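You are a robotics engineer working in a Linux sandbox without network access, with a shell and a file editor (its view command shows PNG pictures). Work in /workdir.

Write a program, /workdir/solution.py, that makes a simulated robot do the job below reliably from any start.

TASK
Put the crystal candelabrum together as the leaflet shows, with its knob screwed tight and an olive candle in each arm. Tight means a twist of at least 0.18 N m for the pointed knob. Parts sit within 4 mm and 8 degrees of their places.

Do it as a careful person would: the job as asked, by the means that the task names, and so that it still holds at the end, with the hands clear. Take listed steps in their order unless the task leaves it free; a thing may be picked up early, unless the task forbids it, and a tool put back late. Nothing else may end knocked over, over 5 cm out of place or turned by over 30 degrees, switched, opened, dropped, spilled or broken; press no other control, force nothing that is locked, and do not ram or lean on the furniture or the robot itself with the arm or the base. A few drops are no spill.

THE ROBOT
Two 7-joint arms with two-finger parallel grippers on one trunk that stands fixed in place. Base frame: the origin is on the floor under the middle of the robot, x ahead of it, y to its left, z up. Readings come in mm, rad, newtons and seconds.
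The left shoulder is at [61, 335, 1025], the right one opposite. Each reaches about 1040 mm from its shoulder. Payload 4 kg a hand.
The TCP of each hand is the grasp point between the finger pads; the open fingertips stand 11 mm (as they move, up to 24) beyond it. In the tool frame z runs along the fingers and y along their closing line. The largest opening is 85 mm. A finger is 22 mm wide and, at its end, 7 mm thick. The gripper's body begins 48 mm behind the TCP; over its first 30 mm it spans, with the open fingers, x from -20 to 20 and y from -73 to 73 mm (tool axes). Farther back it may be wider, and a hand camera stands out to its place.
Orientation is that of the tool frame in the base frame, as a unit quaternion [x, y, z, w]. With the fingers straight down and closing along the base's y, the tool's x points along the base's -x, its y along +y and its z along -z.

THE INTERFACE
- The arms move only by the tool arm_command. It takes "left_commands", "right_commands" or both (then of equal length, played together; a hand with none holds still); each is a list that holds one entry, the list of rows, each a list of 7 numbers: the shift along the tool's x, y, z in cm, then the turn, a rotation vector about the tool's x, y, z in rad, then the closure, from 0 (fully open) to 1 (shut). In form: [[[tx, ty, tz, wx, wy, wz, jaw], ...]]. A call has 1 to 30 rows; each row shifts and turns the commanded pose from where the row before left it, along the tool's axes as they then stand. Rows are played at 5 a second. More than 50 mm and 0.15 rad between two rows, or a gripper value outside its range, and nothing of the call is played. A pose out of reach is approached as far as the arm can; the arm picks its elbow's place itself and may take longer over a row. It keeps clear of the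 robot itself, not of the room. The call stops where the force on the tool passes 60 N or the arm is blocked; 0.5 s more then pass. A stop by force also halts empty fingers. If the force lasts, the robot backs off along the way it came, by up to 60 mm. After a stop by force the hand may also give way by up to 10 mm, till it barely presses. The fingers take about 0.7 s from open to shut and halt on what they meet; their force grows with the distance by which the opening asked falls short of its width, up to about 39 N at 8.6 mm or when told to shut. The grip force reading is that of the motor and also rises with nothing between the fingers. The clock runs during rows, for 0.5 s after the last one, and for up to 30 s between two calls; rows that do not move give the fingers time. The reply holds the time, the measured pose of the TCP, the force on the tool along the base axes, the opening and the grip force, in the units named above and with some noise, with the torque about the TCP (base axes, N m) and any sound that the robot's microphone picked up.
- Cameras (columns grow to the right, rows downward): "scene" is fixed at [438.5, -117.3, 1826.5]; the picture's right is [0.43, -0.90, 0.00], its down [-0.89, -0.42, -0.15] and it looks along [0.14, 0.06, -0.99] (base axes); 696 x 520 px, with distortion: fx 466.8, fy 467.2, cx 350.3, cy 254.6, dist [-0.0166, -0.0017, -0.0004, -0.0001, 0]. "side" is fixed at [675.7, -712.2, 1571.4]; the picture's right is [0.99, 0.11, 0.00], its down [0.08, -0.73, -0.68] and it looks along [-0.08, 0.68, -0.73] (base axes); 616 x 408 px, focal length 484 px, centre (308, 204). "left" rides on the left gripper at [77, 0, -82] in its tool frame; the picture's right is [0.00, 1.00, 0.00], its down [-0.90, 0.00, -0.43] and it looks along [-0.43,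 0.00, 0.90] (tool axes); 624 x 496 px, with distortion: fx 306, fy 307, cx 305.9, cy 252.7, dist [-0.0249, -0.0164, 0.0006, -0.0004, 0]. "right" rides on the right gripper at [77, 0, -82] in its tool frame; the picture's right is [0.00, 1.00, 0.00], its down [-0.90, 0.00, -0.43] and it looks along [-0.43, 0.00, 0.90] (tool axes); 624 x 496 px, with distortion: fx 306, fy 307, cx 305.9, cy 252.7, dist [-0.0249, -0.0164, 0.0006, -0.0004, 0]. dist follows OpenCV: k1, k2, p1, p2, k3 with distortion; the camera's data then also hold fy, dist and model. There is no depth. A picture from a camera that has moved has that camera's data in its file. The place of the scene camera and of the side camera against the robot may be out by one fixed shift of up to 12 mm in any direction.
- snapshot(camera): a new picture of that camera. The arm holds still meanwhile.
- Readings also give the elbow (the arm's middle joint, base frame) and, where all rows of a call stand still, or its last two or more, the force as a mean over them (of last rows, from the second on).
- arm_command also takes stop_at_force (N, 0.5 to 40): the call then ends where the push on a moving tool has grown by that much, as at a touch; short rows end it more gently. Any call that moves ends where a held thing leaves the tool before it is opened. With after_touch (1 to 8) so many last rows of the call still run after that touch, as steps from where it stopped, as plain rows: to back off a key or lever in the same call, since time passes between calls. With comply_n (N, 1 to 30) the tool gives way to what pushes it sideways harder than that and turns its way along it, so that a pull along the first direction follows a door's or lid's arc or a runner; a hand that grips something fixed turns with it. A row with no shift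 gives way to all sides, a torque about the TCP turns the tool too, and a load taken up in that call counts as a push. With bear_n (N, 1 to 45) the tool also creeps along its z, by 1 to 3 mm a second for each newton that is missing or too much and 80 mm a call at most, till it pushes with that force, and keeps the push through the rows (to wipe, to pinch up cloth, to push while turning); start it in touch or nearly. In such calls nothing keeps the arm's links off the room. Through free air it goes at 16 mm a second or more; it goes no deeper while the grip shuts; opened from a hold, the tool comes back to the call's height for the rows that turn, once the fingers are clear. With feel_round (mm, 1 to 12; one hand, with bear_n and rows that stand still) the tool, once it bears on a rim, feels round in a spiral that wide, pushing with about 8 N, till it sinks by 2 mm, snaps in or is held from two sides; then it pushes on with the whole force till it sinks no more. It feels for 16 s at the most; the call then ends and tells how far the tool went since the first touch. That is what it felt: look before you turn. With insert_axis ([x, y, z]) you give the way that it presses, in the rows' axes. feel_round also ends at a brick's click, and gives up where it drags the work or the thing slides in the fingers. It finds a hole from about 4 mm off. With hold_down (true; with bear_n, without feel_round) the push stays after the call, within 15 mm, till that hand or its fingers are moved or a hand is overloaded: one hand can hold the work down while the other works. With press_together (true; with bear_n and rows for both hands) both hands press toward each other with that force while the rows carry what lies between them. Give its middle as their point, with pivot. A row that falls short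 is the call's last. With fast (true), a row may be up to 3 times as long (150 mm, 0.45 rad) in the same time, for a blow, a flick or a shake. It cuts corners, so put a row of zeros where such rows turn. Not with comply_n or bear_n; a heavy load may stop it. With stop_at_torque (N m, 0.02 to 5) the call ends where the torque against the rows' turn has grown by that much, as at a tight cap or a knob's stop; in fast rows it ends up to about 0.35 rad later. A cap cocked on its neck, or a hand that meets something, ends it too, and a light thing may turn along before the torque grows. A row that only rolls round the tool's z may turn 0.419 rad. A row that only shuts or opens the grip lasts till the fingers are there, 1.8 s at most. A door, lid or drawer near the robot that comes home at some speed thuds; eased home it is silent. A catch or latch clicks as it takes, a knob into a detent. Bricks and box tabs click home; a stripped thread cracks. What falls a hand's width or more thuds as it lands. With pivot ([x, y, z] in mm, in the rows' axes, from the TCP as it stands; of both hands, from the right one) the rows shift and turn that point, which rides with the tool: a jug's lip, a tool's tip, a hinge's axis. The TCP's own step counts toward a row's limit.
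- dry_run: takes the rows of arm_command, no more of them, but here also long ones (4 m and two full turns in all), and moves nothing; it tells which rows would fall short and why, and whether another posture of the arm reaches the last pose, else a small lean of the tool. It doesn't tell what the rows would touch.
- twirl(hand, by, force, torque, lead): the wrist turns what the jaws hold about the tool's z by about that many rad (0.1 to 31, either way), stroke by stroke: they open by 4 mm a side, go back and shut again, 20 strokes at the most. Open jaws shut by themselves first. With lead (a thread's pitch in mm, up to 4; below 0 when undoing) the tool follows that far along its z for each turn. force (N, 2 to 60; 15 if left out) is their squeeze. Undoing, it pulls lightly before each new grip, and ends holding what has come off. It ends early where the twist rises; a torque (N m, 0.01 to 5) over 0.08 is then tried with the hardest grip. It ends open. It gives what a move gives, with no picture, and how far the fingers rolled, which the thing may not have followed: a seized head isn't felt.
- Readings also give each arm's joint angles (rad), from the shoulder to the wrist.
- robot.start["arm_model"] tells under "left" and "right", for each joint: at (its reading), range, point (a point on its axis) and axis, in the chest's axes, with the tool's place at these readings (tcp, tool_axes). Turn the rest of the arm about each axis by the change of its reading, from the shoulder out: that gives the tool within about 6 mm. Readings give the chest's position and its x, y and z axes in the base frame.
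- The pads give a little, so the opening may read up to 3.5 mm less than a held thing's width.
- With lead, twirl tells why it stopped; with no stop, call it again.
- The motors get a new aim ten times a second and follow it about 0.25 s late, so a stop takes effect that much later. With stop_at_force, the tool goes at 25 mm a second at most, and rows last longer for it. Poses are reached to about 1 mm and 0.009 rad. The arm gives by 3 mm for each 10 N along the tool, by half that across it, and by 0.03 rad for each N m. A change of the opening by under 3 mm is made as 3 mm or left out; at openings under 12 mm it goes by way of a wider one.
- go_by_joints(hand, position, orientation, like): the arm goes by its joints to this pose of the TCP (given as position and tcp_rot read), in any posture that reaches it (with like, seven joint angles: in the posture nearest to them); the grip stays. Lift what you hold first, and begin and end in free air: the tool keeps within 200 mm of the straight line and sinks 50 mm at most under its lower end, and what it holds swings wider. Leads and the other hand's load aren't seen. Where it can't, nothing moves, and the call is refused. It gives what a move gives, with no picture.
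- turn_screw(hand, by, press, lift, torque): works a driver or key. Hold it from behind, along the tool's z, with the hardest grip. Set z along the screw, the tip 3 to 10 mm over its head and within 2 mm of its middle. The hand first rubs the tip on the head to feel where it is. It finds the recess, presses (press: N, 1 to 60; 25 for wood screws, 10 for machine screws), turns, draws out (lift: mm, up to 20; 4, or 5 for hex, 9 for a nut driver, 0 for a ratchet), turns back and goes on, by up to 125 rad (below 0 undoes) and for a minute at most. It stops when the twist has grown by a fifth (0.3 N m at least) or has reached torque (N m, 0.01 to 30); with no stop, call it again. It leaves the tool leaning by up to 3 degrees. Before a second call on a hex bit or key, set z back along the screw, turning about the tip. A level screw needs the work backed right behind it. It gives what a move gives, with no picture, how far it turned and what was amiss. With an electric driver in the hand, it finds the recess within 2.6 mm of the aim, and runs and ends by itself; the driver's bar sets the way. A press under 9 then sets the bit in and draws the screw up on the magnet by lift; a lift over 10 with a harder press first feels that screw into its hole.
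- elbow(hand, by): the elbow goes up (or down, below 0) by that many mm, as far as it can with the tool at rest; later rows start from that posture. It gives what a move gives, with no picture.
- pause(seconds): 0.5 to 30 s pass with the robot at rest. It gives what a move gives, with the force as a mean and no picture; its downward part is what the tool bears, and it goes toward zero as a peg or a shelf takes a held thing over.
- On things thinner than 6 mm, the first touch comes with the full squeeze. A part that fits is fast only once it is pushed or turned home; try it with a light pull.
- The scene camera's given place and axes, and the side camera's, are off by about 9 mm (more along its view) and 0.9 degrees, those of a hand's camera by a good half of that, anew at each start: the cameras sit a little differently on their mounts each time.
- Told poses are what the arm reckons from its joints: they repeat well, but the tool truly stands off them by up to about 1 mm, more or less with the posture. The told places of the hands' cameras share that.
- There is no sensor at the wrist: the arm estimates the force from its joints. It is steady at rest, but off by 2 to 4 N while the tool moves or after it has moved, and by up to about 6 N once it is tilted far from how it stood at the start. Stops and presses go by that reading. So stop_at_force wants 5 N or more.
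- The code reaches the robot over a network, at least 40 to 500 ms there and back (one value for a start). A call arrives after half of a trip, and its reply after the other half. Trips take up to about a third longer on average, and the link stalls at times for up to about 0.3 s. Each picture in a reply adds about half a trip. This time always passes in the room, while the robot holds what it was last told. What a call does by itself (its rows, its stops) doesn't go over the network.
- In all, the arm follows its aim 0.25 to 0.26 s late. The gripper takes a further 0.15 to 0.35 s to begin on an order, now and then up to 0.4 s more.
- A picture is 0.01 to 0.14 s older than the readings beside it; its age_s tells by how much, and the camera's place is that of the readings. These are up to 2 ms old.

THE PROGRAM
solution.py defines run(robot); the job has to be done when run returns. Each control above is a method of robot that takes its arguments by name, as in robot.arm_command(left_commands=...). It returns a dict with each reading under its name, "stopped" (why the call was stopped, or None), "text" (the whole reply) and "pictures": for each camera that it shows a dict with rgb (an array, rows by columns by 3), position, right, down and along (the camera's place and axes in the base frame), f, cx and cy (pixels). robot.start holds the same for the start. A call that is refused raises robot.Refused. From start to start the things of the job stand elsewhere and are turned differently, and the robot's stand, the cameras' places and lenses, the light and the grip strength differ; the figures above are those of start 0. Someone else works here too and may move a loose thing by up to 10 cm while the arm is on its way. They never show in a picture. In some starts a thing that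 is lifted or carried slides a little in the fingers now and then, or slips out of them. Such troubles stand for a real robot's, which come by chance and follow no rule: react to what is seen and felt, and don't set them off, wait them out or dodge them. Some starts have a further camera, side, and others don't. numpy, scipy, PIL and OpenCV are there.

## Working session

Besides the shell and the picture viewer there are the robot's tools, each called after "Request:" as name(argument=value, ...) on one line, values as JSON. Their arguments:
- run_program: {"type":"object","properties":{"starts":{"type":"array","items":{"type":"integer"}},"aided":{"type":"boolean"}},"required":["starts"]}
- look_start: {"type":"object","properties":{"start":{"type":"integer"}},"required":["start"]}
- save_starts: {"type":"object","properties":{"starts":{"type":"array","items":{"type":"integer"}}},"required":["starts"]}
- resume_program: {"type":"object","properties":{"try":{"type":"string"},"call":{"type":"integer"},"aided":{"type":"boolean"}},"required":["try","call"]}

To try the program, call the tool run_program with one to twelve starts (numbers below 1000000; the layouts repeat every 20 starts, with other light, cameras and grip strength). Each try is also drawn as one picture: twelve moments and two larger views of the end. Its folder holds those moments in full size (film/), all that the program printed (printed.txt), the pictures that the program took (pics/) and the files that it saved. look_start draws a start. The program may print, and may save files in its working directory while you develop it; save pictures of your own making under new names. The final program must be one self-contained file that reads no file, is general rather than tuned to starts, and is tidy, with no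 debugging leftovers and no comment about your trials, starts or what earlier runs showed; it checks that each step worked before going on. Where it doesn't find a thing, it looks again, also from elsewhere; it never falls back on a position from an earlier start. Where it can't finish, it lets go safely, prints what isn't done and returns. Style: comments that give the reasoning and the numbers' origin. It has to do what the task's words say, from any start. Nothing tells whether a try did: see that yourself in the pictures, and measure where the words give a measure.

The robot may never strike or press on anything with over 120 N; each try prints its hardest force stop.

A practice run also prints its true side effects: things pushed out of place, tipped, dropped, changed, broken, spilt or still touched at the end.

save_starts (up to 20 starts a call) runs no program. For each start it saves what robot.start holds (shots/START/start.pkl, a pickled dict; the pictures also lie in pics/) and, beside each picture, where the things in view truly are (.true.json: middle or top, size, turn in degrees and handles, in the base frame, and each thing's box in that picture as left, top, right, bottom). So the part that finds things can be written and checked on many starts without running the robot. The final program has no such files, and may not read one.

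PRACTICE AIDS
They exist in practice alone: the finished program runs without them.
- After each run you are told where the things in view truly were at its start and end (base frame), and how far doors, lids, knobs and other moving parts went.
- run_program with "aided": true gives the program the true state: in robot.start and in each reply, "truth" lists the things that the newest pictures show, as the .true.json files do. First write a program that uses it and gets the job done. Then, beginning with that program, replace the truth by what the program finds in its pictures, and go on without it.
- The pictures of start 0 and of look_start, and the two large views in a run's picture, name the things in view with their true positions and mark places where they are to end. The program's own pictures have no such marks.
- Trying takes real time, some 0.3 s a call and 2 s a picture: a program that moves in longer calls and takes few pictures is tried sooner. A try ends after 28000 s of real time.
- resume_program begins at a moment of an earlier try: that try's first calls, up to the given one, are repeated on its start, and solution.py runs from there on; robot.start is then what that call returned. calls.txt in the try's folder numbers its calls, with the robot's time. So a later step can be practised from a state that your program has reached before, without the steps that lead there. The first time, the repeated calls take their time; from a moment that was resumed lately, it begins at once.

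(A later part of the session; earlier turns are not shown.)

Request:
run_program(starts=[35,36,37,39,40,41])

```text
start 35: the program ran to its end; ended at 980 s after 453 calls; force stops 0; side effects: none; picture: runs/016_start35/film.png
truly, at the start (base frame, mm): large crystal bead middle [670.0, 125.0, 771.0], turned -90.0 degrees; small crystal bead middle [660.0, -135.0, 763.0], turned -90.0 degrees; slotted hub middle [575.0, 125.0, 756.0], turned -90.0 degrees; candle arm middle [751.0, 266.0, 781.0], turned -90.0 degrees; candle arm middle [689.0, 266.0, 781.0], turned -90.0 degrees; candle arm middle [627.0, 266.0, 781.0], turned -90.0 degrees; candle arm middle [565.0, 266.0, 781.0], turned -90.0 degrees; crystal drip ring middle [710.0, -220.0, 750.0], turned -90.0 degrees; crystal drip ring middle [710.0, -315.0, 750.0], turned -90.0 degrees; crystal drip ring middle [792.0, -220.0, 750.0], turned -90.0 degrees; crystal drip ring middle [792.0, -315.0, 750.0], turned -90.0 degrees; olive candle middle [560.0, -230.0, 807.0], turned -90.0 degrees; olive candle middle [560.0, -310.0, 807.0], turned -90.0 degrees; olive candle middle [625.0, -230.0, 807.0], turned -90.0 degrees; olive candle middle [625.0, -310.0, 807.0], turned -90.0 degrees; pointed knob middle [575.0, -135.0, 763.0], turned -90.0 degrees
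truly, at the end (base frame, mm): large crystal bead middle [606.0, -10.0, 807.0], turned -90.0 degrees; small crystal bead middle [606.0, -9.0, 873.0], turned -91.0 degrees; slotted hub middle [606.0, -9.0, 844.0], turned -91.0 degrees; candle arm middle [545.0, -8.0, 869.0], turned 179.0 degrees; candle arm middle [605.0, -70.0, 869.0], turned -91.0 degrees; candle arm middle [607.0, 51.0, 869.0], turned 89.0 degrees; candle arm middle [666.0, -10.0, 869.0], turned -1.0 degrees; crystal drip ring middle [605.0, -98.0, 884.0], turned -91.0 degrees; crystal drip ring middle [518.0, -7.0, 884.0], turned -82.0 degrees; crystal drip ring middle [606.0, 79.0, 884.0], turned -91.0 degrees; crystal drip ring middle [696.0, -10.0, 884.0], turned -97.0 degrees; olive candle middle [512.0, -5.0, 945.0], turned -92.0 degrees; olive candle middle [697.0, -10.0, 945.0], turned -91.0 degrees; olive candle middle [605.0, -100.0, 945.0], turned -91.0 degrees; olive candle middle [607.0, 82.0, 945.0], turned -90.0 degrees; pointed knob middle [605.0, -10.0, 909.0], turned -81.0 degrees
candle: the candle does not show in its place
done: the candelabrum is together

start 36: the program ran to its end; ended at 942 s after 393 calls; force stops 0; side effects: none; picture: runs/016_start36/film.png
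truly, at the start (base frame, mm): large crystal bead middle [670.0, 125.0, 771.0], turned -90.0 degrees; small crystal bead middle [660.0, -135.0, 763.0], turned -90.0 degrees; slotted hub middle [575.0, 125.0, 756.0], turned -90.0 degrees; candle arm middle [751.0, 266.0, 781.0], turned -90.0 degrees; candle arm middle [689.0, 266.0, 781.0], turned -90.0 degrees; candle arm middle [627.0, 266.0, 781.0], turned -90.0 degrees; candle arm middle [565.0, 266.0, 781.0], turned -90.0 degrees; crystal drip ring middle [710.0, -220.0, 750.0], turned -90.0 degrees; crystal drip ring middle [710.0, -315.0, 750.0], turned -90.0 degrees; crystal drip ring middle [792.0, -220.0, 750.0], turned -90.0 degrees; crystal drip ring middle [792.0, -315.0, 750.0], turned -90.0 degrees; olive candle middle [560.0, -230.0, 807.0], turned -90.0 degrees; olive candle middle [560.0, -310.0, 807.0], turned -90.0 degrees; olive candle middle [625.0, -230.0, 807.0], turned -90.0 degrees; olive candle middle [625.0, -310.0, 807.0], turned -90.0 degrees; pointed knob middle [575.0, -135.0, 763.0], turned -90.0 degrees
truly, at the end (base frame, mm): large crystal bead middle [604.0, -11.0, 807.0], turned -90.0 degrees; small crystal bead middle [604.0, -10.0, 873.0], turned -90.0 degrees; slotted hub middle [605.0, -10.0, 844.0], turned -90.0 degrees; candle arm middle [544.0, -10.0, 869.0], turned 180.0 degrees; candle arm middle [605.0, -71.0, 869.0], turned -90.0 degrees; candle arm middle [605.0, 50.0, 869.0], turned 90.0 degrees; candle arm middle [665.0, -10.0, 869.0], turned 0.0 degrees; crystal drip ring middle [605.0, -99.0, 884.0], turned -89.0 degrees; crystal drip ring middle [516.0, -9.0, 884.0], turned -90.0 degrees; crystal drip ring middle [605.0, 79.0, 884.0], turned -91.0 degrees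; crystal drip ring middle [694.0, -11.0, 884.0], turned -98.0 degrees; olive candle middle [605.0, 81.0, 945.0], turned -90.0 degrees; olive candle middle [696.0, -10.0, 945.0], turned -91.0 degrees; olive candle middle [605.0, -102.0, 945.0], turned -90.0 degrees; olive candle middle [513.0, -10.0, 945.0], turned -90.0 degrees; pointed knob middle [604.0, -10.0, 909.0], turned -124.0 degrees
done: the candelabrum is together

start 37: the program ran to its end; ended at 933 s after 436 calls; force stops 0; side effects: none; picture: runs/016_start37/film.png
truly, at the start (base frame, mm): large crystal bead middle [670.0, 125.0, 771.0], turned -90.0 degrees; small crystal bead middle [660.0, -135.0, 763.0], turned -90.0 degrees; slotted hub middle [575.0, 125.0, 756.0], turned -90.0 degrees; candle arm middle [751.0, 266.0, 781.0], turned -90.0 degrees; candle arm middle [689.0, 266.0, 781.0], turned -90.0 degrees; candle arm middle [627.0, 266.0, 781.0], turned -90.0 degrees; candle arm middle [565.0, 266.0, 781.0], turned -90.0 degrees; crystal drip ring middle [710.0, -220.0, 750.0], turned -90.0 degrees; crystal drip ring middle [710.0, -315.0, 750.0], turned -90.0 degrees; crystal drip ring middle [792.0, -220.0, 750.0], turned -90.0 degrees; crystal drip ring middle [792.0, -315.0, 750.0], turned -90.0 degrees; olive candle middle [560.0, -230.0, 807.0], turned -90.0 degrees; olive candle middle [560.0, -310.0, 807.0], turned -90.0 degrees; olive candle middle [625.0, -230.0, 807.0], turned -90.0 degrees; olive candle middle [625.0, -310.0, 807.0], turned -90.0 degrees; pointed knob middle [575.0, -135.0, 763.0], turned -90.0 degrees
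truly, at the end (base frame, mm): large crystal bead middle [606.0, -10.0, 807.0], turned -90.0 degrees; small crystal bead middle [606.0, -10.0, 873.0], turned -90.0 degrees; slotted hub middle [606.0, -10.0, 844.0], turned -90.0 degrees; candle arm middle [545.0, -10.0, 869.0], turned 180.0 degrees; candle arm middle [606.0, 50.0, 869.0], turned 90.0 degrees; candle arm middle [606.0, -71.0, 869.0], turned -90.0 degrees; candle arm middle [666.0, -10.0, 869.0], turned 0.0 degrees; crystal drip ring middle [695.0, -10.0, 884.0], turned -91.0 degrees; crystal drip ring middle [606.0, -99.0, 884.0], turned -91.0 degrees; crystal drip ring middle [517.0, -10.0, 884.0], turned -92.0 degrees; crystal drip ring middle [606.0, 79.0, 884.0], turned -87.0 degrees; olive candle middle [606.0, 81.0, 945.0], turned -89.0 degrees; olive candle middle [697.0, -10.0, 945.0], turned -91.0 degrees; olive candle middle [514.0, -10.0, 945.0], turned -90.0 degrees; olive candle middle [606.0, -101.0, 945.0], turned -90.0 degrees; pointed knob middle [605.0, -10.0, 909.0], turned -121.0 degrees
hub: stopped in row 5 (left hand): the held thing left the tool; the commanded pose is now the measured one
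done: the candelabrum is together

start 39: the program ran to its end; ended at 859 s after 368 calls; force stops 0; side effects: none; picture: runs/016_start39/film.png
truly, at the start (base frame, mm): large crystal bead middle [670.0, 125.0, 771.0], turned -90.0 degrees; small crystal bead middle [660.0, -135.0, 763.0], turned -90.0 degrees; slotted hub middle [575.0, 125.0, 756.0], turned -90.0 degrees; candle arm middle [751.0, 266.0, 781.0], turned -90.0 degrees; candle arm middle [689.0, 266.0, 781.0], turned -90.0 degrees; candle arm middle [627.0, 266.0, 781.0], turned -90.0 degrees; candle arm middle [565.0, 266.0, 781.0], turned -90.0 degrees; crystal drip ring middle [710.0, -220.0, 750.0], turned -90.0 degrees; crystal drip ring middle [710.0, -315.0, 750.0], turned -90.0 degrees; crystal drip ring middle [792.0, -220.0, 750.0], turned -90.0 degrees; crystal drip ring middle [792.0, -315.0, 750.0], turned -90.0 degrees; olive candle middle [560.0, -230.0, 807.0], turned -90.0 degrees; olive candle middle [560.0, -310.0, 807.0], turned -90.0 degrees; olive candle middle [625.0, -230.0, 807.0], turned -90.0 degrees; olive candle middle [625.0, -310.0, 807.0], turned -90.0 degrees; pointed knob middle [575.0, -135.0, 763.0], turned -90.0 degrees
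truly, at the end (base frame, mm): large crystal bead middle [606.0, -10.0, 807.0], turned -91.0 degrees; small crystal bead middle [605.0, -10.0, 873.0], turned -90.0 degrees; slotted hub middle [605.0, -10.0, 844.0], turned -90.0 degrees; candle arm middle [606.0, 51.0, 869.0], turned 90.0 degrees; candle arm middle [595.0, 167.0, 758.0], turned -113.0 degrees; candle arm middle [605.0, -70.0, 869.0], turned -90.0 degrees; candle arm middle [666.0, -10.0, 869.0], turned 0.0 degrees; crystal drip ring middle [710.0, -220.0, 750.0], turned -90.0 degrees; crystal drip ring middle [710.0, -315.0, 750.0], turned -90.0 degrees; crystal drip ring middle [792.0, -220.0, 750.0], turned -90.0 degrees; crystal drip ring middle [792.0, -315.0, 750.0], turned -90.0 degrees; olive candle middle [560.0, -230.0, 807.0], turned -90.0 degrees; olive candle middle [560.0, -310.0, 807.0], turned -90.0 degrees; olive candle middle [625.0, -230.0, 807.0], turned -90.0 degrees; olive candle middle [625.0, -310.0, 807.0], turned -90.0 degrees; pointed knob middle [605.0, -10.0, 909.0], turned -126.0 degrees
arm: the arm does not show in its place
arm: no arm can be taken as it lies
arm: no arm can be taken as it lies
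arm: no arm can be taken as it lies
arm: no arm can be taken as it lies
arm: no arm can be taken as it lies
arm: no arm can be taken as it lies
stopped: gave up on the arm; not in place: 1 arm, 4 ring, 4 candle

start 40: the program ran to its end; ended at 854 s after 368 calls; force stops 0; side effects: none; picture: runs/016_start40/film.png
truly, at the start (base frame, mm): large crystal bead middle [670.0, 125.0, 771.0], turned -90.0 degrees; small crystal bead middle [660.0, -135.0, 763.0], turned -90.0 degrees; slotted hub middle [575.0, 125.0, 756.0], turned -90.0 degrees; candle arm middle [751.0, 266.0, 781.0], turned -90.0 degrees; candle arm middle [689.0, 266.0, 781.0], turned -90.0 degrees; candle arm middle [627.0, 266.0, 781.0], turned -90.0 degrees; candle arm middle [565.0, 266.0, 781.0], turned -90.0 degrees; crystal drip ring middle [710.0, -220.0, 750.0], turned -90.0 degrees; crystal drip ring middle [710.0, -315.0, 750.0], turned -90.0 degrees; crystal drip ring middle [792.0, -220.0, 750.0], turned -90.0 degrees; crystal drip ring middle [792.0, -315.0, 750.0], turned -90.0 degrees; olive candle middle [560.0, -230.0, 807.0], turned -90.0 degrees; olive candle middle [560.0, -310.0, 807.0], turned -90.0 degrees; olive candle middle [625.0, -230.0, 807.0], turned -90.0 degrees; olive candle middle [625.0, -310.0, 807.0], turned -90.0 degrees; pointed knob middle [575.0, -135.0, 763.0], turned -90.0 degrees
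truly, at the end (base frame, mm): large crystal bead middle [606.0, -11.0, 807.0], turned -90.0 degrees; small crystal bead middle [606.0, -10.0, 873.0], turned -89.0 degrees; slotted hub middle [605.0, -11.0, 844.0], turned -90.0 degrees; candle arm middle [545.0, -10.0, 869.0], turned 180.0 degrees; candle arm middle [606.0, 50.0, 869.0], turned 90.0 degrees; candle arm middle [606.0, -71.0, 869.0], turned -90.0 degrees; candle arm middle [666.0, -11.0, 869.0], turned 0.0 degrees; crystal drip ring middle [606.0, 79.0, 884.0], turned -29.0 degrees; crystal drip ring middle [606.0, -99.0, 884.0], turned -91.0 degrees; crystal drip ring middle [695.0, -10.0, 884.0], turned -93.0 degrees; crystal drip ring middle [516.0, -10.0, 884.0], turned -90.0 degrees; olive candle middle [606.0, 81.0, 945.0], turned -90.0 degrees; olive candle middle [697.0, -11.0, 945.0], turned -90.0 degrees; olive candle middle [514.0, -10.0, 945.0], turned -90.0 degrees; olive candle middle [605.0, -102.0, 945.0], turned -90.0 degrees; pointed knob middle [605.0, -11.0, 909.0], turned -136.0 degrees
done: the candelabrum is together

start 41: the program ran to its end; ended at 828 s after 337 calls; force stops 0; side effects: none; picture: runs/016_start41/film.png
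truly, at the start (base frame, mm): large crystal bead middle [670.0, 125.0, 771.0], turned -90.0 degrees; small crystal bead middle [660.0, -135.0, 763.0], turned -90.0 degrees; slotted hub middle [575.0, 125.0, 756.0], turned -90.0 degrees; candle arm middle [751.0, 266.0, 781.0], turned -90.0 degrees; candle arm middle [689.0, 266.0, 781.0], turned -90.0 degrees; candle arm middle [627.0, 266.0, 781.0], turned -90.0 degrees; candle arm middle [565.0, 266.0, 781.0], turned -90.0 degrees; crystal drip ring middle [710.0, -220.0, 750.0], turned -90.0 degrees; crystal drip ring middle [710.0, -315.0, 750.0], turned -90.0 degrees; crystal drip ring middle [792.0, -220.0, 750.0], turned -90.0 degrees; crystal drip ring middle [792.0, -315.0, 750.0], turned -90.0 degrees; olive candle middle [560.0, -230.0, 807.0], turned -90.0 degrees; olive candle middle [560.0, -310.0, 807.0], turned -90.0 degrees; olive candle middle [625.0, -230.0, 807.0], turned -90.0 degrees; olive candle middle [625.0, -310.0, 807.0], turned -90.0 degrees; pointed knob middle [575.0, -135.0, 763.0], turned -90.0 degrees
truly, at the end (base frame, mm): large crystal bead middle [606.0, -11.0, 807.0], turned -90.0 degrees; small crystal bead middle [605.0, -10.0, 873.0], turned -90.0 degrees; slotted hub middle [606.0, -10.0, 844.0], turned -90.0 degrees; candle arm middle [545.0, -10.0, 869.0], turned 180.0 degrees; candle arm middle [606.0, 50.0, 869.0], turned 90.0 degrees; candle arm middle [605.0, -71.0, 869.0], turned -90.0 degrees; candle arm middle [666.0, -10.0, 869.0], turned 0.0 degrees; crystal drip ring middle [695.0, -10.0, 884.0], turned -91.0 degrees; crystal drip ring middle [605.0, -99.0, 884.0], turned -120.0 degrees; crystal drip ring middle [606.0, 79.0, 884.0], turned -90.0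 degrees; crystal drip ring middle [517.0, -9.0, 884.0], turned -91.0 degrees; olive candle middle [607.0, 81.0, 945.0], turned -89.0 degrees; olive candle middle [697.0, -10.0, 945.0], turned -91.0 degrees; olive candle middle [605.0, -101.0, 945.0], turned -90.0 degrees; olive candle middle [514.0, -8.0, 945.0], turned -90.0 degrees; pointed knob middle [605.0, -10.0, 909.0], turned -99.0 degrees
done: the candelabrum is together
```

```bash
cd /workdir; cp -r src my/src_016; grep -h "NO KEY" runs/016_*/log.txt | head -3; grep -n "twirl" runs/016_start41/log.txt | head; uniq runs/016_start39/log.txt | sed -n 1,200p | cut -c1-220
```

```text
36: 101   261    ! twirl None ['fingers rolled: 16.93', 'strokes: 6']
37: 102   321    ! twirl None ['fingers rolled: 12.566', 'strokes: 5']
38: 103   375    ! twirl the twist at the wrist rose to the torque asked for ['fingers rolled: 8.884', 'strokes: 5']
39: 104   387    ! twirl the twist at the wrist rose to the torque asked for ['fingers rolled: 0.017', 'strokes: 2']
  30    58 stock 3.4s base [605.1 -10.  744.7] -0.0 off [-0.  -0.8  0.4] mat [ 525.1 -365. ] [865.1 345. ] missing {}
  30    58       candle [ 560. -231.  803.]  s1.06; arm [565. 254. 786.]  s0.90; candle [ 625. -311.  803.]  s0.88; candle [ 625. -231.  803.]  s0.88; candle [ 560. -311.  803.]  s0.87; arm [627. 254. 786.]  s0.84; arm [
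  31    58 PLAN 0.4s large bead left from [670. 125. 770.] [202.4  40.   -0. ] to [605. -10. 781.] [202.5  40.   -0. ]
  33    68   pre d [-0.5  0.1  0. ] [0.4 0.  0. ] s1.43 j7 -32
  37    77   took gap 44.5 grip 27.0 held [-0.   0.  -0.3]
  39    80   part d [ 0.2  0.1 -0.2] [-0.  -0.5  0.1] s0.72 j7 -48
  39    80   guide d [-0.4  0.8  0. ] [604.8  -9.2 744.7] yaw -0.0 s0.87
  42    85   aim True [0.2 0.  0.8] [-0.3 -0.1  0. ]
  44    94   lower True [ 0.8 -0.2 -0. ] F [-0.1  1.3  0.5]
  48    99   shows True [ 0.4 -0.1  0. ] s1.49
  49    99 PLAN 0.2s hub left from [575. 126. 756.] [179.9  25.    0. ] to [605.  -9. 833.] [180.  25.   0.]
  51   104   pre d [-0.3  0.1  0. ] [-0.1  0.   0. ] s1.14 j7 5
  55   112   took gap 58.0 grip 26.0 held [ 0.2  0.  -0.1]
  57   116   part d [-0.3  0.  -0.2] [ 0.2 -1.2  0. ] s0.68 j7 -18
  57   116   guide d [-0.1 -0.4  0. ] [604.6  -9.6 744.7] yaw -0.0 s0.96
  63   126   aim True [0.5 0.8 0.4] [-0.3  0.  -0.2]
  64   132   lower True [0.  1.2 1. ] F [-1.1  0.2 -2.4]
  68   136   shows True [0.2 0.9 0. ] s0.99
  70   141 PLAN 0.3s small bead right from [ 660. -136.  763.] [-113.2   10.     0. ] to [605. -10. 855.] [-112.5   10.     0. ]
  72   146   pre d [ 0.1 -1.1  0. ] [-0.6  0.   0. ] s0.86 j7 32
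  76   154   took gap 30.4 grip 25.9 held [-0.3  0.  -0.1]
  78   157   part d [0.  0.1 0.1] [ 0.  -0.3  0.5] s0.50 j7 22
  78   157   guide d [ 0.7 -1.3  0. ] [605.3 -10.9 744.7] yaw -0.0 s0.87
  81   163   aim True [0.2 0.  0.1] [-0.1  0.2 -0.3]
  82   168   lower True [-0.2 -0.1  0.7] F [-1.1 -0.1  1.2]
  86   173   shows True [ 0.2 -0.   0. ] s1.18
  87   173 PLAN 0.5s knob right from [ 574. -135.  757.] [-139.5    0.     0. ] to [605. -11. 897.] [-135.    0.    0.]
  89   178   pre d [ 0.  -1.1  0. ] [4.9 0.  0. ] s1.08 j7 -1
  93   186   took gap 26.8 grip 27.1 held [ 0.5  0.  -0.1]
  95   189   part d [-1.5 -1.4  0.1] [-0.  -0.5  0.3] s0.55 j7 2
  95   189   guide d [0.2 0.  0. ] [605.5 -10.9 744.7] yaw -0.0 s0.87
  98   195   aim True [-0.   0.3  0.6] [-0.1  0.1 -0.3]
  99   198   lower True [0.1 0.5 6.3] F [-0.6  0.   1.5]
 100   202    ! arm_command stopped in row 2 (right hand): it sank and bears again, or is held from two sides; the commanded pose is now the measured one ['the right tool went since the first touch: [-2.5, -2.1, -6.4]']
 100   202   feel [604.4 -11.2 922.6] [ 0.7 -1.1  1.4]
 101   266    ! twirl None ['fingers rolled: 15.708', 'strokes: 6']
 102   325    ! twirl None ['fingers rolled: 12.566', 'strokes: 5']
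 103   397    ! twirl the twist at the wrist rose to the torque asked for ['fingers rolled: 9.634', 'strokes: 7']
 104   409    ! twirl the twist at the wrist rose to the torque asked for ['fingers rolled: 0.017', 'strokes: 2']
 104   409   tight [604.6 -10.6 914.3]
 108   413   shows True [-1.   0.1  0. ] s0.81
 109   413 PLAN 0.2s arm right from [565. 254. 786.] [-180.9   25.    -3. ] to [626. -10. 835.] [-90.  25.   0.]
 111   418   pre d [-0.7 -1.4  0. ] [-89.1   2.7   0. ] s1.06 j7 -61
 115   427   took gap 20.7 grip 26.2 held [ 0.3  0.  -0.2]
 117   432   part d [-0.   1.3 -0. ] [-0.7  0.   0.7] s0.64 j7 67
 117   432   guide d [ 0.8 -1.3  0. ] [605.4 -10.9 832.7] yaw -0.2 s0.69
 123   444   aim True [0.5 0.5 1.6] [ 0.1 -0.1  0.4]
 124   448   lower True [0.6 0.2 0.9] F [0.6 0.4 2. ]
 128   452   shows True [0.2 0.1 0. ] s1.05
 130   457 PLAN 0.1s arm left from [627. 254. 786.] [179.5  15.   -2.8] to [605. -32. 835.] [179.8  15.    0. ]
 132   460   pre d [-0.6  0.1  0. ] [-89.6   2.7  -0. ] s1.02 j7 -6
 136   469   took gap 20.7 grip 26.4 held [-0.7  0.   0.3]
 138   473   part d [0.9 0.3 0.1] [-0.4 -0.2  0.2] s0.60 j7 -38
 138   473   guide d [-0.1  2.   0. ] [605.3  -8.9 832.7] yaw -0.4 s0.57
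 141   480   aim True [-0.1 -0.3 -0.2] [-0.4 -0.1 -0.5]
 142   484   lower False [ 1.2 -0.4 -1. ] F [-0.8 -2.1  4.6]
 143   486   lower False [ 2.1  0.8 -2.4] F [-0.1 -3.   9.1]
 144   487   lower False [ 3.5  1.5 -4.4] F [-1.2 -3.6 13.2]
 149   495   shows True [-0.3 -0.2  0. ] s0.98
 150   495 PLAN 0.1s arm left from [689. 254. 786.] [179.7   5.   -2.7] to [605.  13. 835.] [-0.4  5.   0. ]
 152   500   pre d [-0.3 -0.1  0. ] [-89.6   2.7   0. ] s1.06 j7 -4
 156   509   took gap 20.7 grip 26.7 held [ 0.3  0.  -0.5]
 159   518   part d [ 0.1 -0.5  0.3] [-0.4 -0.2 -0.3] s0.68 j7 149
 159   518   guide d [0.1 0.1 0. ] [605.4  -8.8 832.7] yaw -0.2 s0.64
 162   524   aim True [ 0.4 -0.  -0.1] [ 0.1  0.3 -0.2]
 163   527   lower True [ 0.3 -1.2 19.2] F [0.9 3.2 1.3]
 165   529   part d [-1.  -0.1  0.1] [-0.7  0.2 -0.1] s0.72 j7 148
 165   529   guide d [ 0.1 -0.4  0. ] [605.5  -9.2 832.7] yaw -0.2 s0.59
 171   539   aim True [ 0.8  0.2 -0.2] [ 0.  -0.1 -0. ]
 172   542   lower True [ 0.3 -0.9 19.2] F [-0.2  2.8  0. ]
 174   545   part d [-1.5  0.2 -0.4] [-0.7  0.5  0.3] s0.73 j7 147
 174   545   guide d [-0.3 -0.3  0. ] [605.1  -9.5 832.7] yaw -0.2 s0.61
 180   558   aim True [ 0.3  0.2 -0.5] [-0.1 -0.1 -0.2]
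 181   560   lower True [ 0.1 -0.4 16.2] F [ 0.1 -0.6 -0.7]
 182   563   lower False [-0.2 -1.6 -2.1] F [0.8 1.1 3.6]
 183   564   lower False [-0.6 -3.3 -3.3] F [2.8 1.8 7.1]
 188   572   shows False [ 4.  -0.5  0. ] s0.07
 188   572 MISHAP <run_path>.Mishap: the arm does not show in its place
 214   608 stock 4.5s base [605.1 -10.  744.7] -0.0 off [-0.  -0.8  0.4] mat [ 525.1 -365. ] [865.1 345. ] missing {}
 214   608       candle [ 560. -231.  803.]  s1.02; candle [ 625. -311.  803.]  s1.17; candle [ 625. -231.  803.]  s1.11; candle [ 560. -311.  803.]  s1.16; ring [ 793. -317.  750.]  s1.13; ring [ 711. -317.  750.]  s1.1
 216   617 PLAN 0.1s arm left from [751. 254. 786.] [179.3  10.   -2.7] to [605.  12. 835.] [-0.2 10.   0. ]
 218   621   pre d [-0.7 -0.6  0. ] [-89.6   2.7   0. ] s1.06 j7 -4
 222   630   took gap 20.7 grip 26.9 held [ 0.5  0.  -1.1]
 225   639   part d [-0.4 -0.4  0.3] [-0.5 -0.1 -0.2] s0.65 j7 152
 225   639   guide d [0.2 0.1 0. ] [605.4  -9.4 832.7] yaw -0.6 s0.64
 231   650   aim True [-0.6  0.1 -0. ] [-0.3 -0.2  0. ]
 232   654   lower True [ 1.  -0.4 -0.2] F [0.5 3.5 0.4]
 236   658   shows True [0.5 0.5 0. ] s0.99
 236   658 NO PLAN 0.0s arm
 236   658 MISHAP <run_path>.Mishap: no arm can be taken as it lies
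 262   699 stock 2.1s base [605.1 -10.  744.7] -0.0 off [-0.  -0.8  0.4] mat [ 525.1 -365. ] [865.1 345. ] missing {}
 262   699       candle [ 561. -231.  803.]  s0.94; candle [ 625. -311.  803.]  s1.17; candle [ 625. -230.  803.]  s1.21; candle [ 560. -311.  803.]  s0.97; ring [ 793. -316.  750.]  s1.08; ring [ 711. -316.  750.]  s1.2
 262   699 NO PLAN 0.0s arm
 262   699 MISHAP <run_path>.Mishap: no arm can be taken as it lies
 288   736 stock 2.0s base [605.1 -10.  744.7] -0.0 off [-0.  -0.8  0.4] mat [ 525.1 -365. ] [865.1 345. ] missing {}
 288   736       candle [ 560. -230.  803.]  s1.27; candle [ 625. -311.  803.]  s1.27; candle [ 625. -230.  803.]  s1.12; candle [ 560. -311.  803.]  s1.00; ring [ 793. -316.  750.]  s1.15; ring [ 711. -316.  750.]  s1.2
 288   736 NO PLAN 0.0s arm
 288   736 MISHAP <run_path>.Mishap: no arm can be taken as it lies
 314   774 stock 2.0s base [605.1 -10.  744.7] -0.0 off [-0.  -0.8  0.4] mat [ 525.1 -365. ] [865.1 345. ] missing {}
 314   774       candle [ 560. -231.  803.]  s0.89; candle [ 626. -311.  803.]  s1.04; candle [ 625. -231.  803.]  s1.06; candle [ 560. -311.  803.]  s1.17; ring [ 793. -317.  750.]  s1.05; ring [ 711. -316.  750.]  s1.0
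 314   774 NO PLAN 0.0s arm
 314   774 MISHAP <run_path>.Mishap: no arm can be taken as it lies
 340   810 stock 2.0s base [605.1 -10.  744.7] -0.0 off [-0.  -0.8  0.4] mat [ 525.1 -365. ] [865.1 345. ] missing {}
 340   810       candle [ 561. -231.  803.]  s0.92; candle [ 625. -311.  803.]  s1.03; candle [ 626. -231.  803.]  s1.15; candle [ 560. -311.  803.]  s1.09; ring [ 793. -317.  750.]  s1.05; ring [ 711. -317.  750.]  s1.0
 340   810 NO PLAN 0.0s arm
 340   810 MISHAP <run_path>.Mishap: no arm can be taken as it lies
 366   848 stock 1.9s base [605.1 -10.  744.7] -0.0 off [-0.  -0.8  0.4] mat [ 525.1 -365. ] [865.1 345. ] missing {}
 366   848       candle [ 561. -231.  803.]  s1.01; candle [ 625. -311.  803.]  s1.11; candle [ 626. -230.  803.]  s1.19; candle [ 560. -311.  803.]  s1.15; ring [ 793. -316.  750.]  s1.02; ring [ 711. -315.  750.]  s1.2
 366   848 NO PLAN 0.0s arm
 366   848 MISHAP <run_path>.Mishap: no arm can be taken as it lies
 368   859 end
```

View /workdir/runs/016_start39/film.png

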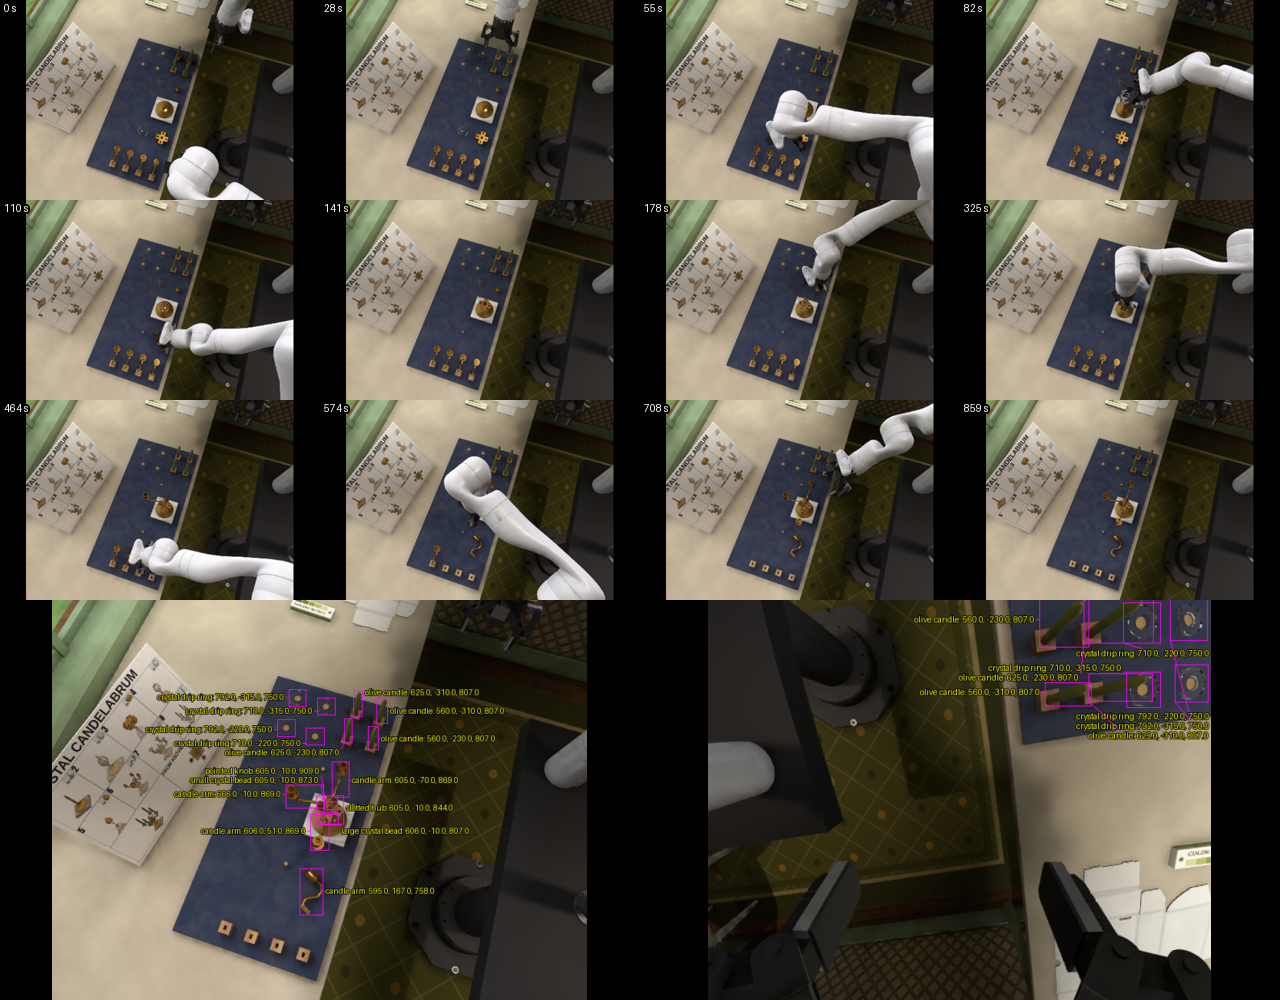

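```bash
cd /workdir; cat my/rv.py; sed -n 156,190p runs/016_start39/calls.txt | cut -c1-200; ls runs/016_start39/pics | head -100 | tr '\n' ' '
```

```text
"""show sights of a run: rv.py scale run:n,n,n run:n ...   (raw above, overlay below)"""
from dev import *
s=float(sys.argv[1]); ims=[]
for a in sys.argv[2:]:
    run,ns=a.split(':'); R=records(run)
    for n in map(int,ns.split(',')):
        r=[r for r in R if r['n']==n][0]; v=view_of(r); it=[(SHAPES[k],T) for k,T in r['items']]
        big=[i for i in it if i[0] is not BASE] or it
        uv=np.vstack([v.project(apply(T,S.corners)) for S,T in big]) if it else np.array([[0,0],[624,496]])
        b=(*np.maximum(uv.min(0)-25,0),*np.minimum(uv.max(0)+25,[624,496]))
        ims.append(vcat([label(show(v,it,s=s,box_=b,dots=False),'%s %d %s'%(run[-2:],n,r['tag'])),show(v,it,s=s,box_=b)]))
cv2.imwrite('/tmp/v.png',hcat(ims))
156 509.2 s arm_command
157 516.2 s arm_command
158 518.0 s arm_command
159 518.4 s snapshot
160 521.6 s arm_command
161 523.1 s arm_command
162 524.5 s arm_command
163 527.0 s arm_command
164 529.3 s arm_command
165 529.8 s snapshot
166 532.0 s arm_command
167 533.5 s arm_command
168 534.8 s arm_command
169 536.4 s arm_command
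170 537.9 s arm_command
171 539.3 s arm_command
172 541.7 s arm_command
173 545.3 s arm_command
174 545.7 s snapshot
175 550.3 s arm_command
176 551.9 s arm_command
177 553.2 s arm_command
178 554.8 s arm_command
179 556.3 s arm_command
180 557.6 s arm_command
181 560.2 s arm_command
182 562.8 s arm_command
183 564.3 s arm_command
184 566.9 s arm_command
185 568.0 s arm_command
186 570.0 s arm_command
187 571.5 s arm_command
188 572.0 s snapshot
189 574.0 s arm_command
190 574.4 s dry_run
000_left.json 000_left.png 000_right.json 000_right.png 000_scene.json 000_scene.png 000_side.json 000_side.png 003_right.json 003_right.png 006_left.json 006_left.png 011_right.json 011_right.png 015_right.json 015_right.png 019_right.json 019_right.png 022_right.json 022_right.png 027_left.json 027_left.png 031_left.json 031_left.png 034_left.json 034_left.png 038_left.json 038_left.png 042_left.json 042_left.png 050_left.json 050_left.png 062_left.json 062_left.png 065_left.json 065_left.png 073_left.json 073_left.png 087_left.json 087_left.png 092_right.json 092_right.png 100_right.json 100_right.png 109_right.json 109_right.png 113_right.json 113_right.png 120_right.json 120_right.png 137_right.json 137_right.png 141_right.json 141_right.png 147_right.json 147_right.png 159_right.json 159_right.png 163_left.json 163_left.png 170_left.json 170_left.png 182_left.json 182_left.png 185_left.json 185_left.png 193_left.json 193_left.png 199_left.json 199_left.png 209_left.json 209_left.png 223_left.json 223_left.png 228_left.json 228_left.png 231_left.json 231_left.png 234_left.json 234_left.png 237_left.json 237_left.png 241_right.json 241_right.png 244_right.json 244_right.png 248_right.json 248_right.png 251_right.json 251_right.png 255_left.json 255_left.png 263_left.json 263_left.png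 274_left.json 274_left.png 278_left.json 278_left.png 282_left.json 282_left.png 
```

```bash
cd /workdir; for s in 35 36 37 40 41; do echo == $s; uniq runs/016_start$s/log.txt | grep -v "pre d\|took\|aim True\|twirl\|stock\|      candle" | cut -c1-130 | awk '/PLAN/{printf "\n%s %s %s %s %s:", $1,$2,$5,$6,$7; next} /lower/{ $1="";$2=""; printf "%s;", $0; next} /MISHAP|shows False|aim False|feel|!/{printf " <<%s>>", $0}' | sed 's/lower //g; s/  */ /g' ; echo; done
```

```text
== 35

31 45 large bead left: True [ 0.9 -0.7 0.8] F [-1.6 -0.2 0.4];
52 82 hub left from: True [-0.4 -0.2 0.4] F [-0.2 -1.3 -1.8];
73 116 small bead right: True [0.6 0.2 0.6] F [2.1 3.8 0.1];
93 144 knob right from: True [0.5 0.1 6.3] F [ 0.9 -1.4 -1. ]; << 106 167 ! arm_command stopped in row 2 (right hand): it sank and bears again, or is held from two sides; the commanded pose >> << 106 167 feel [604.8 -11.8 922.3] [ 1. -0.1 0.9]>>
118 480 arm right from: True [ 0.4 -0.1 0.8] F [3.4 0.4 0.1];
139 514 arm left from: True [ 1. 0.4 -0.5] F [-0.7 -2.8 0.6];
159 544 arm left from: True [ 0. -0.5 19.7] F [-0.3 2.2 -0.3]; True [ 0.9 -0.9 -0.1] F [0.2 0.8 1.7];
186 586 arm left from: True [ 0.2 0.1 18.9] F [-1.6 -0.9 0.4]; True [ 0. 0.4 19.5] F [-3.3 -1.7 -0.3]; True [ 0.5 0.4 19.3] F [-3.7 -1.7 -0.6]; True [ 0.7 0.7 20.1] F [-4. -0.9 1.1]; True [ 0.5 1.5 -0.6] F [ 0.2 -0.8 0.8];
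240 669 ring right from: False [ 0.8 0.4 -5.1] F [1.6 2.9 0.4]; False [ 1.9 0.5 -6.8] F [0.6 0.9 5. ]; False [ 2.7 0.9 -8.8] F [3.5 0.9 8.6]; False [ 0.2 0.2 -6.6] F [ 0.2 2.2 -0.3]; False [ 1.1 0.4 -7.5] F [-0.8 2.3 4.2]; False [ 1.6 0.5 -8.6] F [-0.3 1.6 9. ]; False [-0. 0.1 -5.6] F [ 0.5 2.8 -2.5]; True [ 0.4 -0. -7.4] F [-0.3 2.3 0.1];
279 730 ring right from: True [ 0.5 -0.6 -0.2] F [-0.6 2.4 -0.6];
296 757 ring right from: False [ 0.8 0.7 -1.4] F [0.1 1. 4.8]; True [ 0.6 0.2 -1.4] F [2.3 1.6 0.2];
317 788 ring right from: True [ 0.3 -0.7 -0.4] F [0.8 0.9 2. ];
337 817 candle right from: False [ 0.4 0.7 -1.2] F [-0.4 3.3 3.5]; False [ 1.1 1.4 -1.9] F [-0.8 2.8 7.2]; False [ 3. 2. -2.8] F [ 0.7 1.9 13.7];
360 851 candle right from: False [-0. -0.5 -1.3] F [1. 0.3 3.2]; False [ 0.9 -1.2 -2.2] F [-0.2 1.5 8.1]; False [ 2.3 -2.9 -3.1] F [ 0.3 1.1 13.9];
380 883 candle right from: True [ 0.5 -0.1 1.2] F [0.7 1.5 1.1];
397 909 candle right from: True [ 0.2 -0.9 20. ] F [ 1.5 1.6 -0.3]; False [ 0.2 -1.9 16.6] F [-0.7 1.4 4.1]; True [-3.2 -3.5 16.9] F [0.6 1.1 2.9]; True [-2.4 -3.7 16.1] F [ 0.9 -0.2 1.5]; True [-3.3 -3.7 2.9] F [2.8 0.9 1. ]; << 426 951 shows False [-3.1 1.7 0. ] s0.79>> << 426 951 MISHAP <run_path>.Mishap: the candle does not show in its place>>
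== 36

31 51 large bead left: True [-0.1 -0.4 0. ] F [-3.5 -1.1 2.3];
49 86 hub left from: True [ 0.2 -0. 0.9] F [-1.6 -0.5 -1.6];
70 122 small bead right: True [-0.2 0.4 0.6] F [-0.2 0.5 -0.4];
90 152 knob right from: True [-0.5 0.3 5.9] F [-0.1 1.1 0. ]; << 103 177 ! arm_command stopped in row 2 (right hand): it sank and bears again, or is held from two sides; the commanded pose >> << 103 177 feel [605.9 -12.5 923.1] [-0.5 0.2 -0.2]>>
115 486 arm right from: True [ 1.2 0.9 18.7] F [ 1.2 1.2 -1.3]; True [ 1.1 0.1 18.9] F [-0.7 0.2 -1.1]; True [ 0.4 0.4 19.1] F [ 0.9 0.1 -0.3]; True [ 0.2 -1. 19.4] F [ 1.1 -0.2 0. ]; True [2. 0.8 1.3] F [-0.4 0.3 -0.5];
169 575 arm left from: False [ 1.2 0.3 -0.8] F [-1.3 -0.6 5.3]; False [ 2.3 0.8 -2.1] F [-3.3 -2.2 10.3]; False [ 3.1 2.1 -4.5] F [-2.5 -1.4 16.8];
192 611 arm left from: True [ 0.3 -0.9 0.4] F [-0.3 1.5 0.1];
213 646 arm left from: True [0.1 0.3 0.4] F [-4.3 -0.7 1.1];
234 685 ring right from: False [ 2. -0.2 -1. ] F [-0.8 -1.3 5.3]; True [ 2.3 0.4 -1.3] F [-1. -0.9 2.2];
255 719 ring right from: False [ 0.7 -0.1 -1.1] F [-0.8 1.4 4.2]; True [ 1.3 -1.1 -1.7] F [-0.7 -0.6 1.8];
276 752 ring right from: True [ 0.7 0.6 -1.1] F [-1.5 -0.1 1.4];
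293 780 ring right from: True [ 0.3 -0.4 -0.9] F [-1. 0.6 0.7];
313 811 candle right from: False [ 0.1 0.4 -4.1] F [-2. -0.5 1.5]; False [ 0.7 0.4 -5.1] F [-2. -0.8 6.7]; False [ 2.3 1. -5.9] F [-0.9 -1.1 11.8];
336 847 candle right from: True [ 0.5 0.2 -0.6] F [-0.8 -0.6 1.7];
353 876 candle right from: True [ 0.8 0.1 -0.1] F [-1.3 -0.5 0.7];
373 907 candle right from: True [ 0.9 -0. 0.2] F [-0.9 -0.7 0.7];
== 37

31 54 large bead left: True [-0.2 0.4 40.1] F [-1.2 1. -3.6]; True [-0.4 0.3 12.6] F [-0.9 0.4 -1.9]; True [0.1 0.1 3.1] F [-0.2 0.2 -0.9];
53 96 hub left from: << 59 108 ! arm_command stopped in row 5 (left hand): the held thing left the tool; the commanded pose is now the measured one>> << 59 108 MISHAP <run_path>.Mishap: stopped in row 5 (left hand): the held thing left the tool; the commanded pose is now the mea>>
88 138 hub right from: True [-0.4 -0.1 0.5] F [ 0.5 0. -1.1];
108 174 small bead right: True [-0.9 0.3 0. ] F [-3.5 1. 1.2];
128 206 knob right from: True [ 0.1 -0. 6.9] F [-0.2 -0.2 0.9]; << 141 233 ! arm_command stopped in row 2 (right hand): it sank and bears again, or is held from two sides; the commanded pose >> << 141 233 feel [603.3 -9.5 923.9] [0.3 0.4 0.6]>>
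150 437 arm right from: True [0.7 0.4 1.3] F [ 1.8 0.3 -0.3];
171 475 arm left from: True [ 0.7 -0.6 0.3] F [ 0.9 -2.2 2.4];
191 509 arm left from: True [ 0.2 -0.4 20.1] F [ 1.3 4.1 -0.4]; True [ 0.6 -0.5 1. ] F [0.3 3.6 1. ];
221 560 arm left from: True [-0.3 0.3 20. ] F [-1.1 1.3 0.3]; True [ 0.2 0.2 19. ] F [ 2.1 -1.7 1.6]; True [ 0.4 -0.3 19.6] F [-1.2 -0.3 1.7]; True [-0.5 -0.4 20.3] F [-0.4 0. 1.9]; True [0.1 0.3 0. ] F [ 1.8 -0.3 1.6];
275 655 ring right from: False [ 1. -0. -1.] F [-0.4 0. 5.2]; False [ 1.6 0.4 -2. ] F [ 0. -0.5 9.9]; False [ 2.1 1.1 -2.9] F [ 0.4 -0.5 14.1];
295 689 ring right from: False [ 0.7 -0.3 -1.2] F [-0.3 0.5 4.8]; False [ 1.6 -1.2 -2.7] F [-0.9 -0.1 10.1]; False [ 2.2 -2.2 -3.3] F [-1.2 0. 14.7];
315 724 ring right from: False [ 0.5 0.5 -4.6] F [1.1 0.2 2.4]; True [ 0.2 0.8 -5. ] F [0.8 0.7 1.8];
336 759 ring right from: True [ 0.7 -0.8 -0.9] F [ 0.8 -0.6 1. ];
353 789 candle right from: False [ 0.7 -0.4 -0.4] F [ 0.1 -0.2 5. ]; False [ 1.2 -0.2 -1.3] F [ 0.3 -0.5 10.1]; False [ 3. 0.7 -2.1] F [ 0.1 -1.1 15.3];
376 827 candle right from: False [ 0.5 -0.2 -0.6] F [-0.1 0.8 5.6]; False [ 1.5 -0.2 -1.6] F [-1.1 0.4 10.9]; False [ 2.2 -1.2 -2.4] F [-0.8 0.2 16.5];
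396 862 candle right from: True [ 0.8 -0.2 0.6] F [0.2 0. 0.9];
416 896 candle right from: True [0.7 0.3 0.1] F [ 0.8 -0.1 -0.4];
== 40

31 53 large bead left: True [ 0.3 -0. 0.3] F [1. 0.4 0.8];
52 95 hub left from: True [0.4 0.1 0.9] F [ 0.2 0.4 -1.7];
70 131 small bead right: True [ 0.7 -0.1 0.6] F [-0.7 -0.2 2.4];
87 159 knob right from: True [ 0.4 -0.1 5.9] F [ 1. -1.5 2. ]; << 100 186 ! arm_command stopped in row 2 (right hand): it sank and bears again, or is held from two sides; the commanded pose >> << 100 186 feel [606.3 -12.6 922.9] [ 0.3 -0.5 2. ]>>
109 381 arm right from: True [0.8 0.8 1.9] F [ 0.7 -0.9 3. ];
130 423 arm left from: True [ 0.9 0.5 -0.4] F [ 1.2 -1.4 0.4];
147 454 arm left from: True [ 0.4 -1.3 21.2] F [-2.1 0.7 0.2]; True [ 0.3 -0.4 21.2] F [ 0.6 1.3 -1.1]; True [0.6 0.6 2.1] F [-0.6 2.6 1. ];
186 522 arm left from: True [ 0.4 1.1 19.6] F [-4.8 0.4 0. ]; True [ 0.6 -0.2 1. ] F [-3.6 -0.2 -0.4];
213 575 ring right from: False [ 0.7 -0.2 -1.9] F [-1. -1. 7.4]; False [ 1.2 0.3 -2.9] F [-1.9 -1.8 12.2]; False [ 2.2 0.9 -3.8] F [-2.1 -2.3 17.5];
233 610 ring right from: False [ 0.8 -0.4 -0.9] F [-0.5 -0.5 7.6]; False [ 1.3 -0.2 -2.2] F [-0.8 0.6 13.3]; False [ 1.8 -1.1 -3.2] F [-2.4 -0.1 20.3];
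256 649 ring right from: True [ 0.3 -0. -0.7] F [-0.2 -1.5 3.4];
276 685 ring right from: False [ 0.5 0.2 -4.6] F [-0.9 -1.3 4.2]; True [ 0.8 -0.1 -5.1] F [-1.4 -1.7 4.1];
294 718 candle right from: True [-0.1 -0.6 -0.2] F [ 0. -1. 3.8];
311 749 candle right from: True [ 0.4 -0.4 -0.9] F [-0.8 -0.4 4.8];
328 780 candle right from: True [ 0.4 -0.1 0.7] F [-1.2 -4.2 4.4];
348 815 candle right from: True [ 0.9 0.2 -0.1] F [ 0.2 -0.7 2.6];
== 41

31 58 large bead left: True [ 0.3 -0.5 -0. ] F [-2.6 0.7 1.5];
49 97 hub left from: True [-0. 0.2 0.3] F [-1.8 -0.6 -2. ];
67 134 small bead right: True [ 0.6 -0.3 0.6] F [-1. -0.2 -0.2];
87 168 knob right from: True [0.2 0. 6.4] F [-0.5 1.9 0.1]; << 100 196 ! arm_command stopped in row 2 (right hand): it sank and bears again, or is held from two sides; the commanded pose >> << 100 196 feel [605.6 -12. 922.2] [-0.3 1.6 0.5]>>
109 391 arm right from: True [ 0.7 0.1 -0.1] F [3.2 0.4 0.6];
130 434 arm left from: True [1.2 0.3 0.4] F [-0.8 -0.7 2.7];
147 467 arm left from: True [-0. -0.4 1.3] F [-1.8 0.8 0.1];
168 507 arm left from: True [ 0. -0.4 0.7] F [-4.3 -0.4 1.2];
189 551 ring right from: True [ 0.3 -0.2 -0.6] F [-2. 0.6 2.3];
206 581 ring right from: True [ 0.2 0.4 -0.8] F [-0.4 0.7 1.9];
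223 614 ring right from: True [ 0.7 0.1 -0.5] F [-0.7 0.7 1.4];
240 646 ring right from: True [ 0.4 -0.3 -0.7] F [-1.3 1.6 2.2];
257 678 candle right from: True [ 0.1 0.2 -0.1] F [-0.2 -0.1 3.7];
277 714 candle right from: False [ 0.4 -0.1 -0.9] F [-1.4 1.3 5.8]; False [ 0.9 -1. -1.8] F [-0.5 1.2 9.9]; False [ 1.9 -2.1 -2.7] F [-1.4 1.3 15.6];
300 757 candle right from: True [ 0.8 -0.1 0.4] F [-0.6 0.2 0.7];
320 792 candle right from: True [ 0.4 -0.7 0.8] F [-1.9 1.4 2.3];
```

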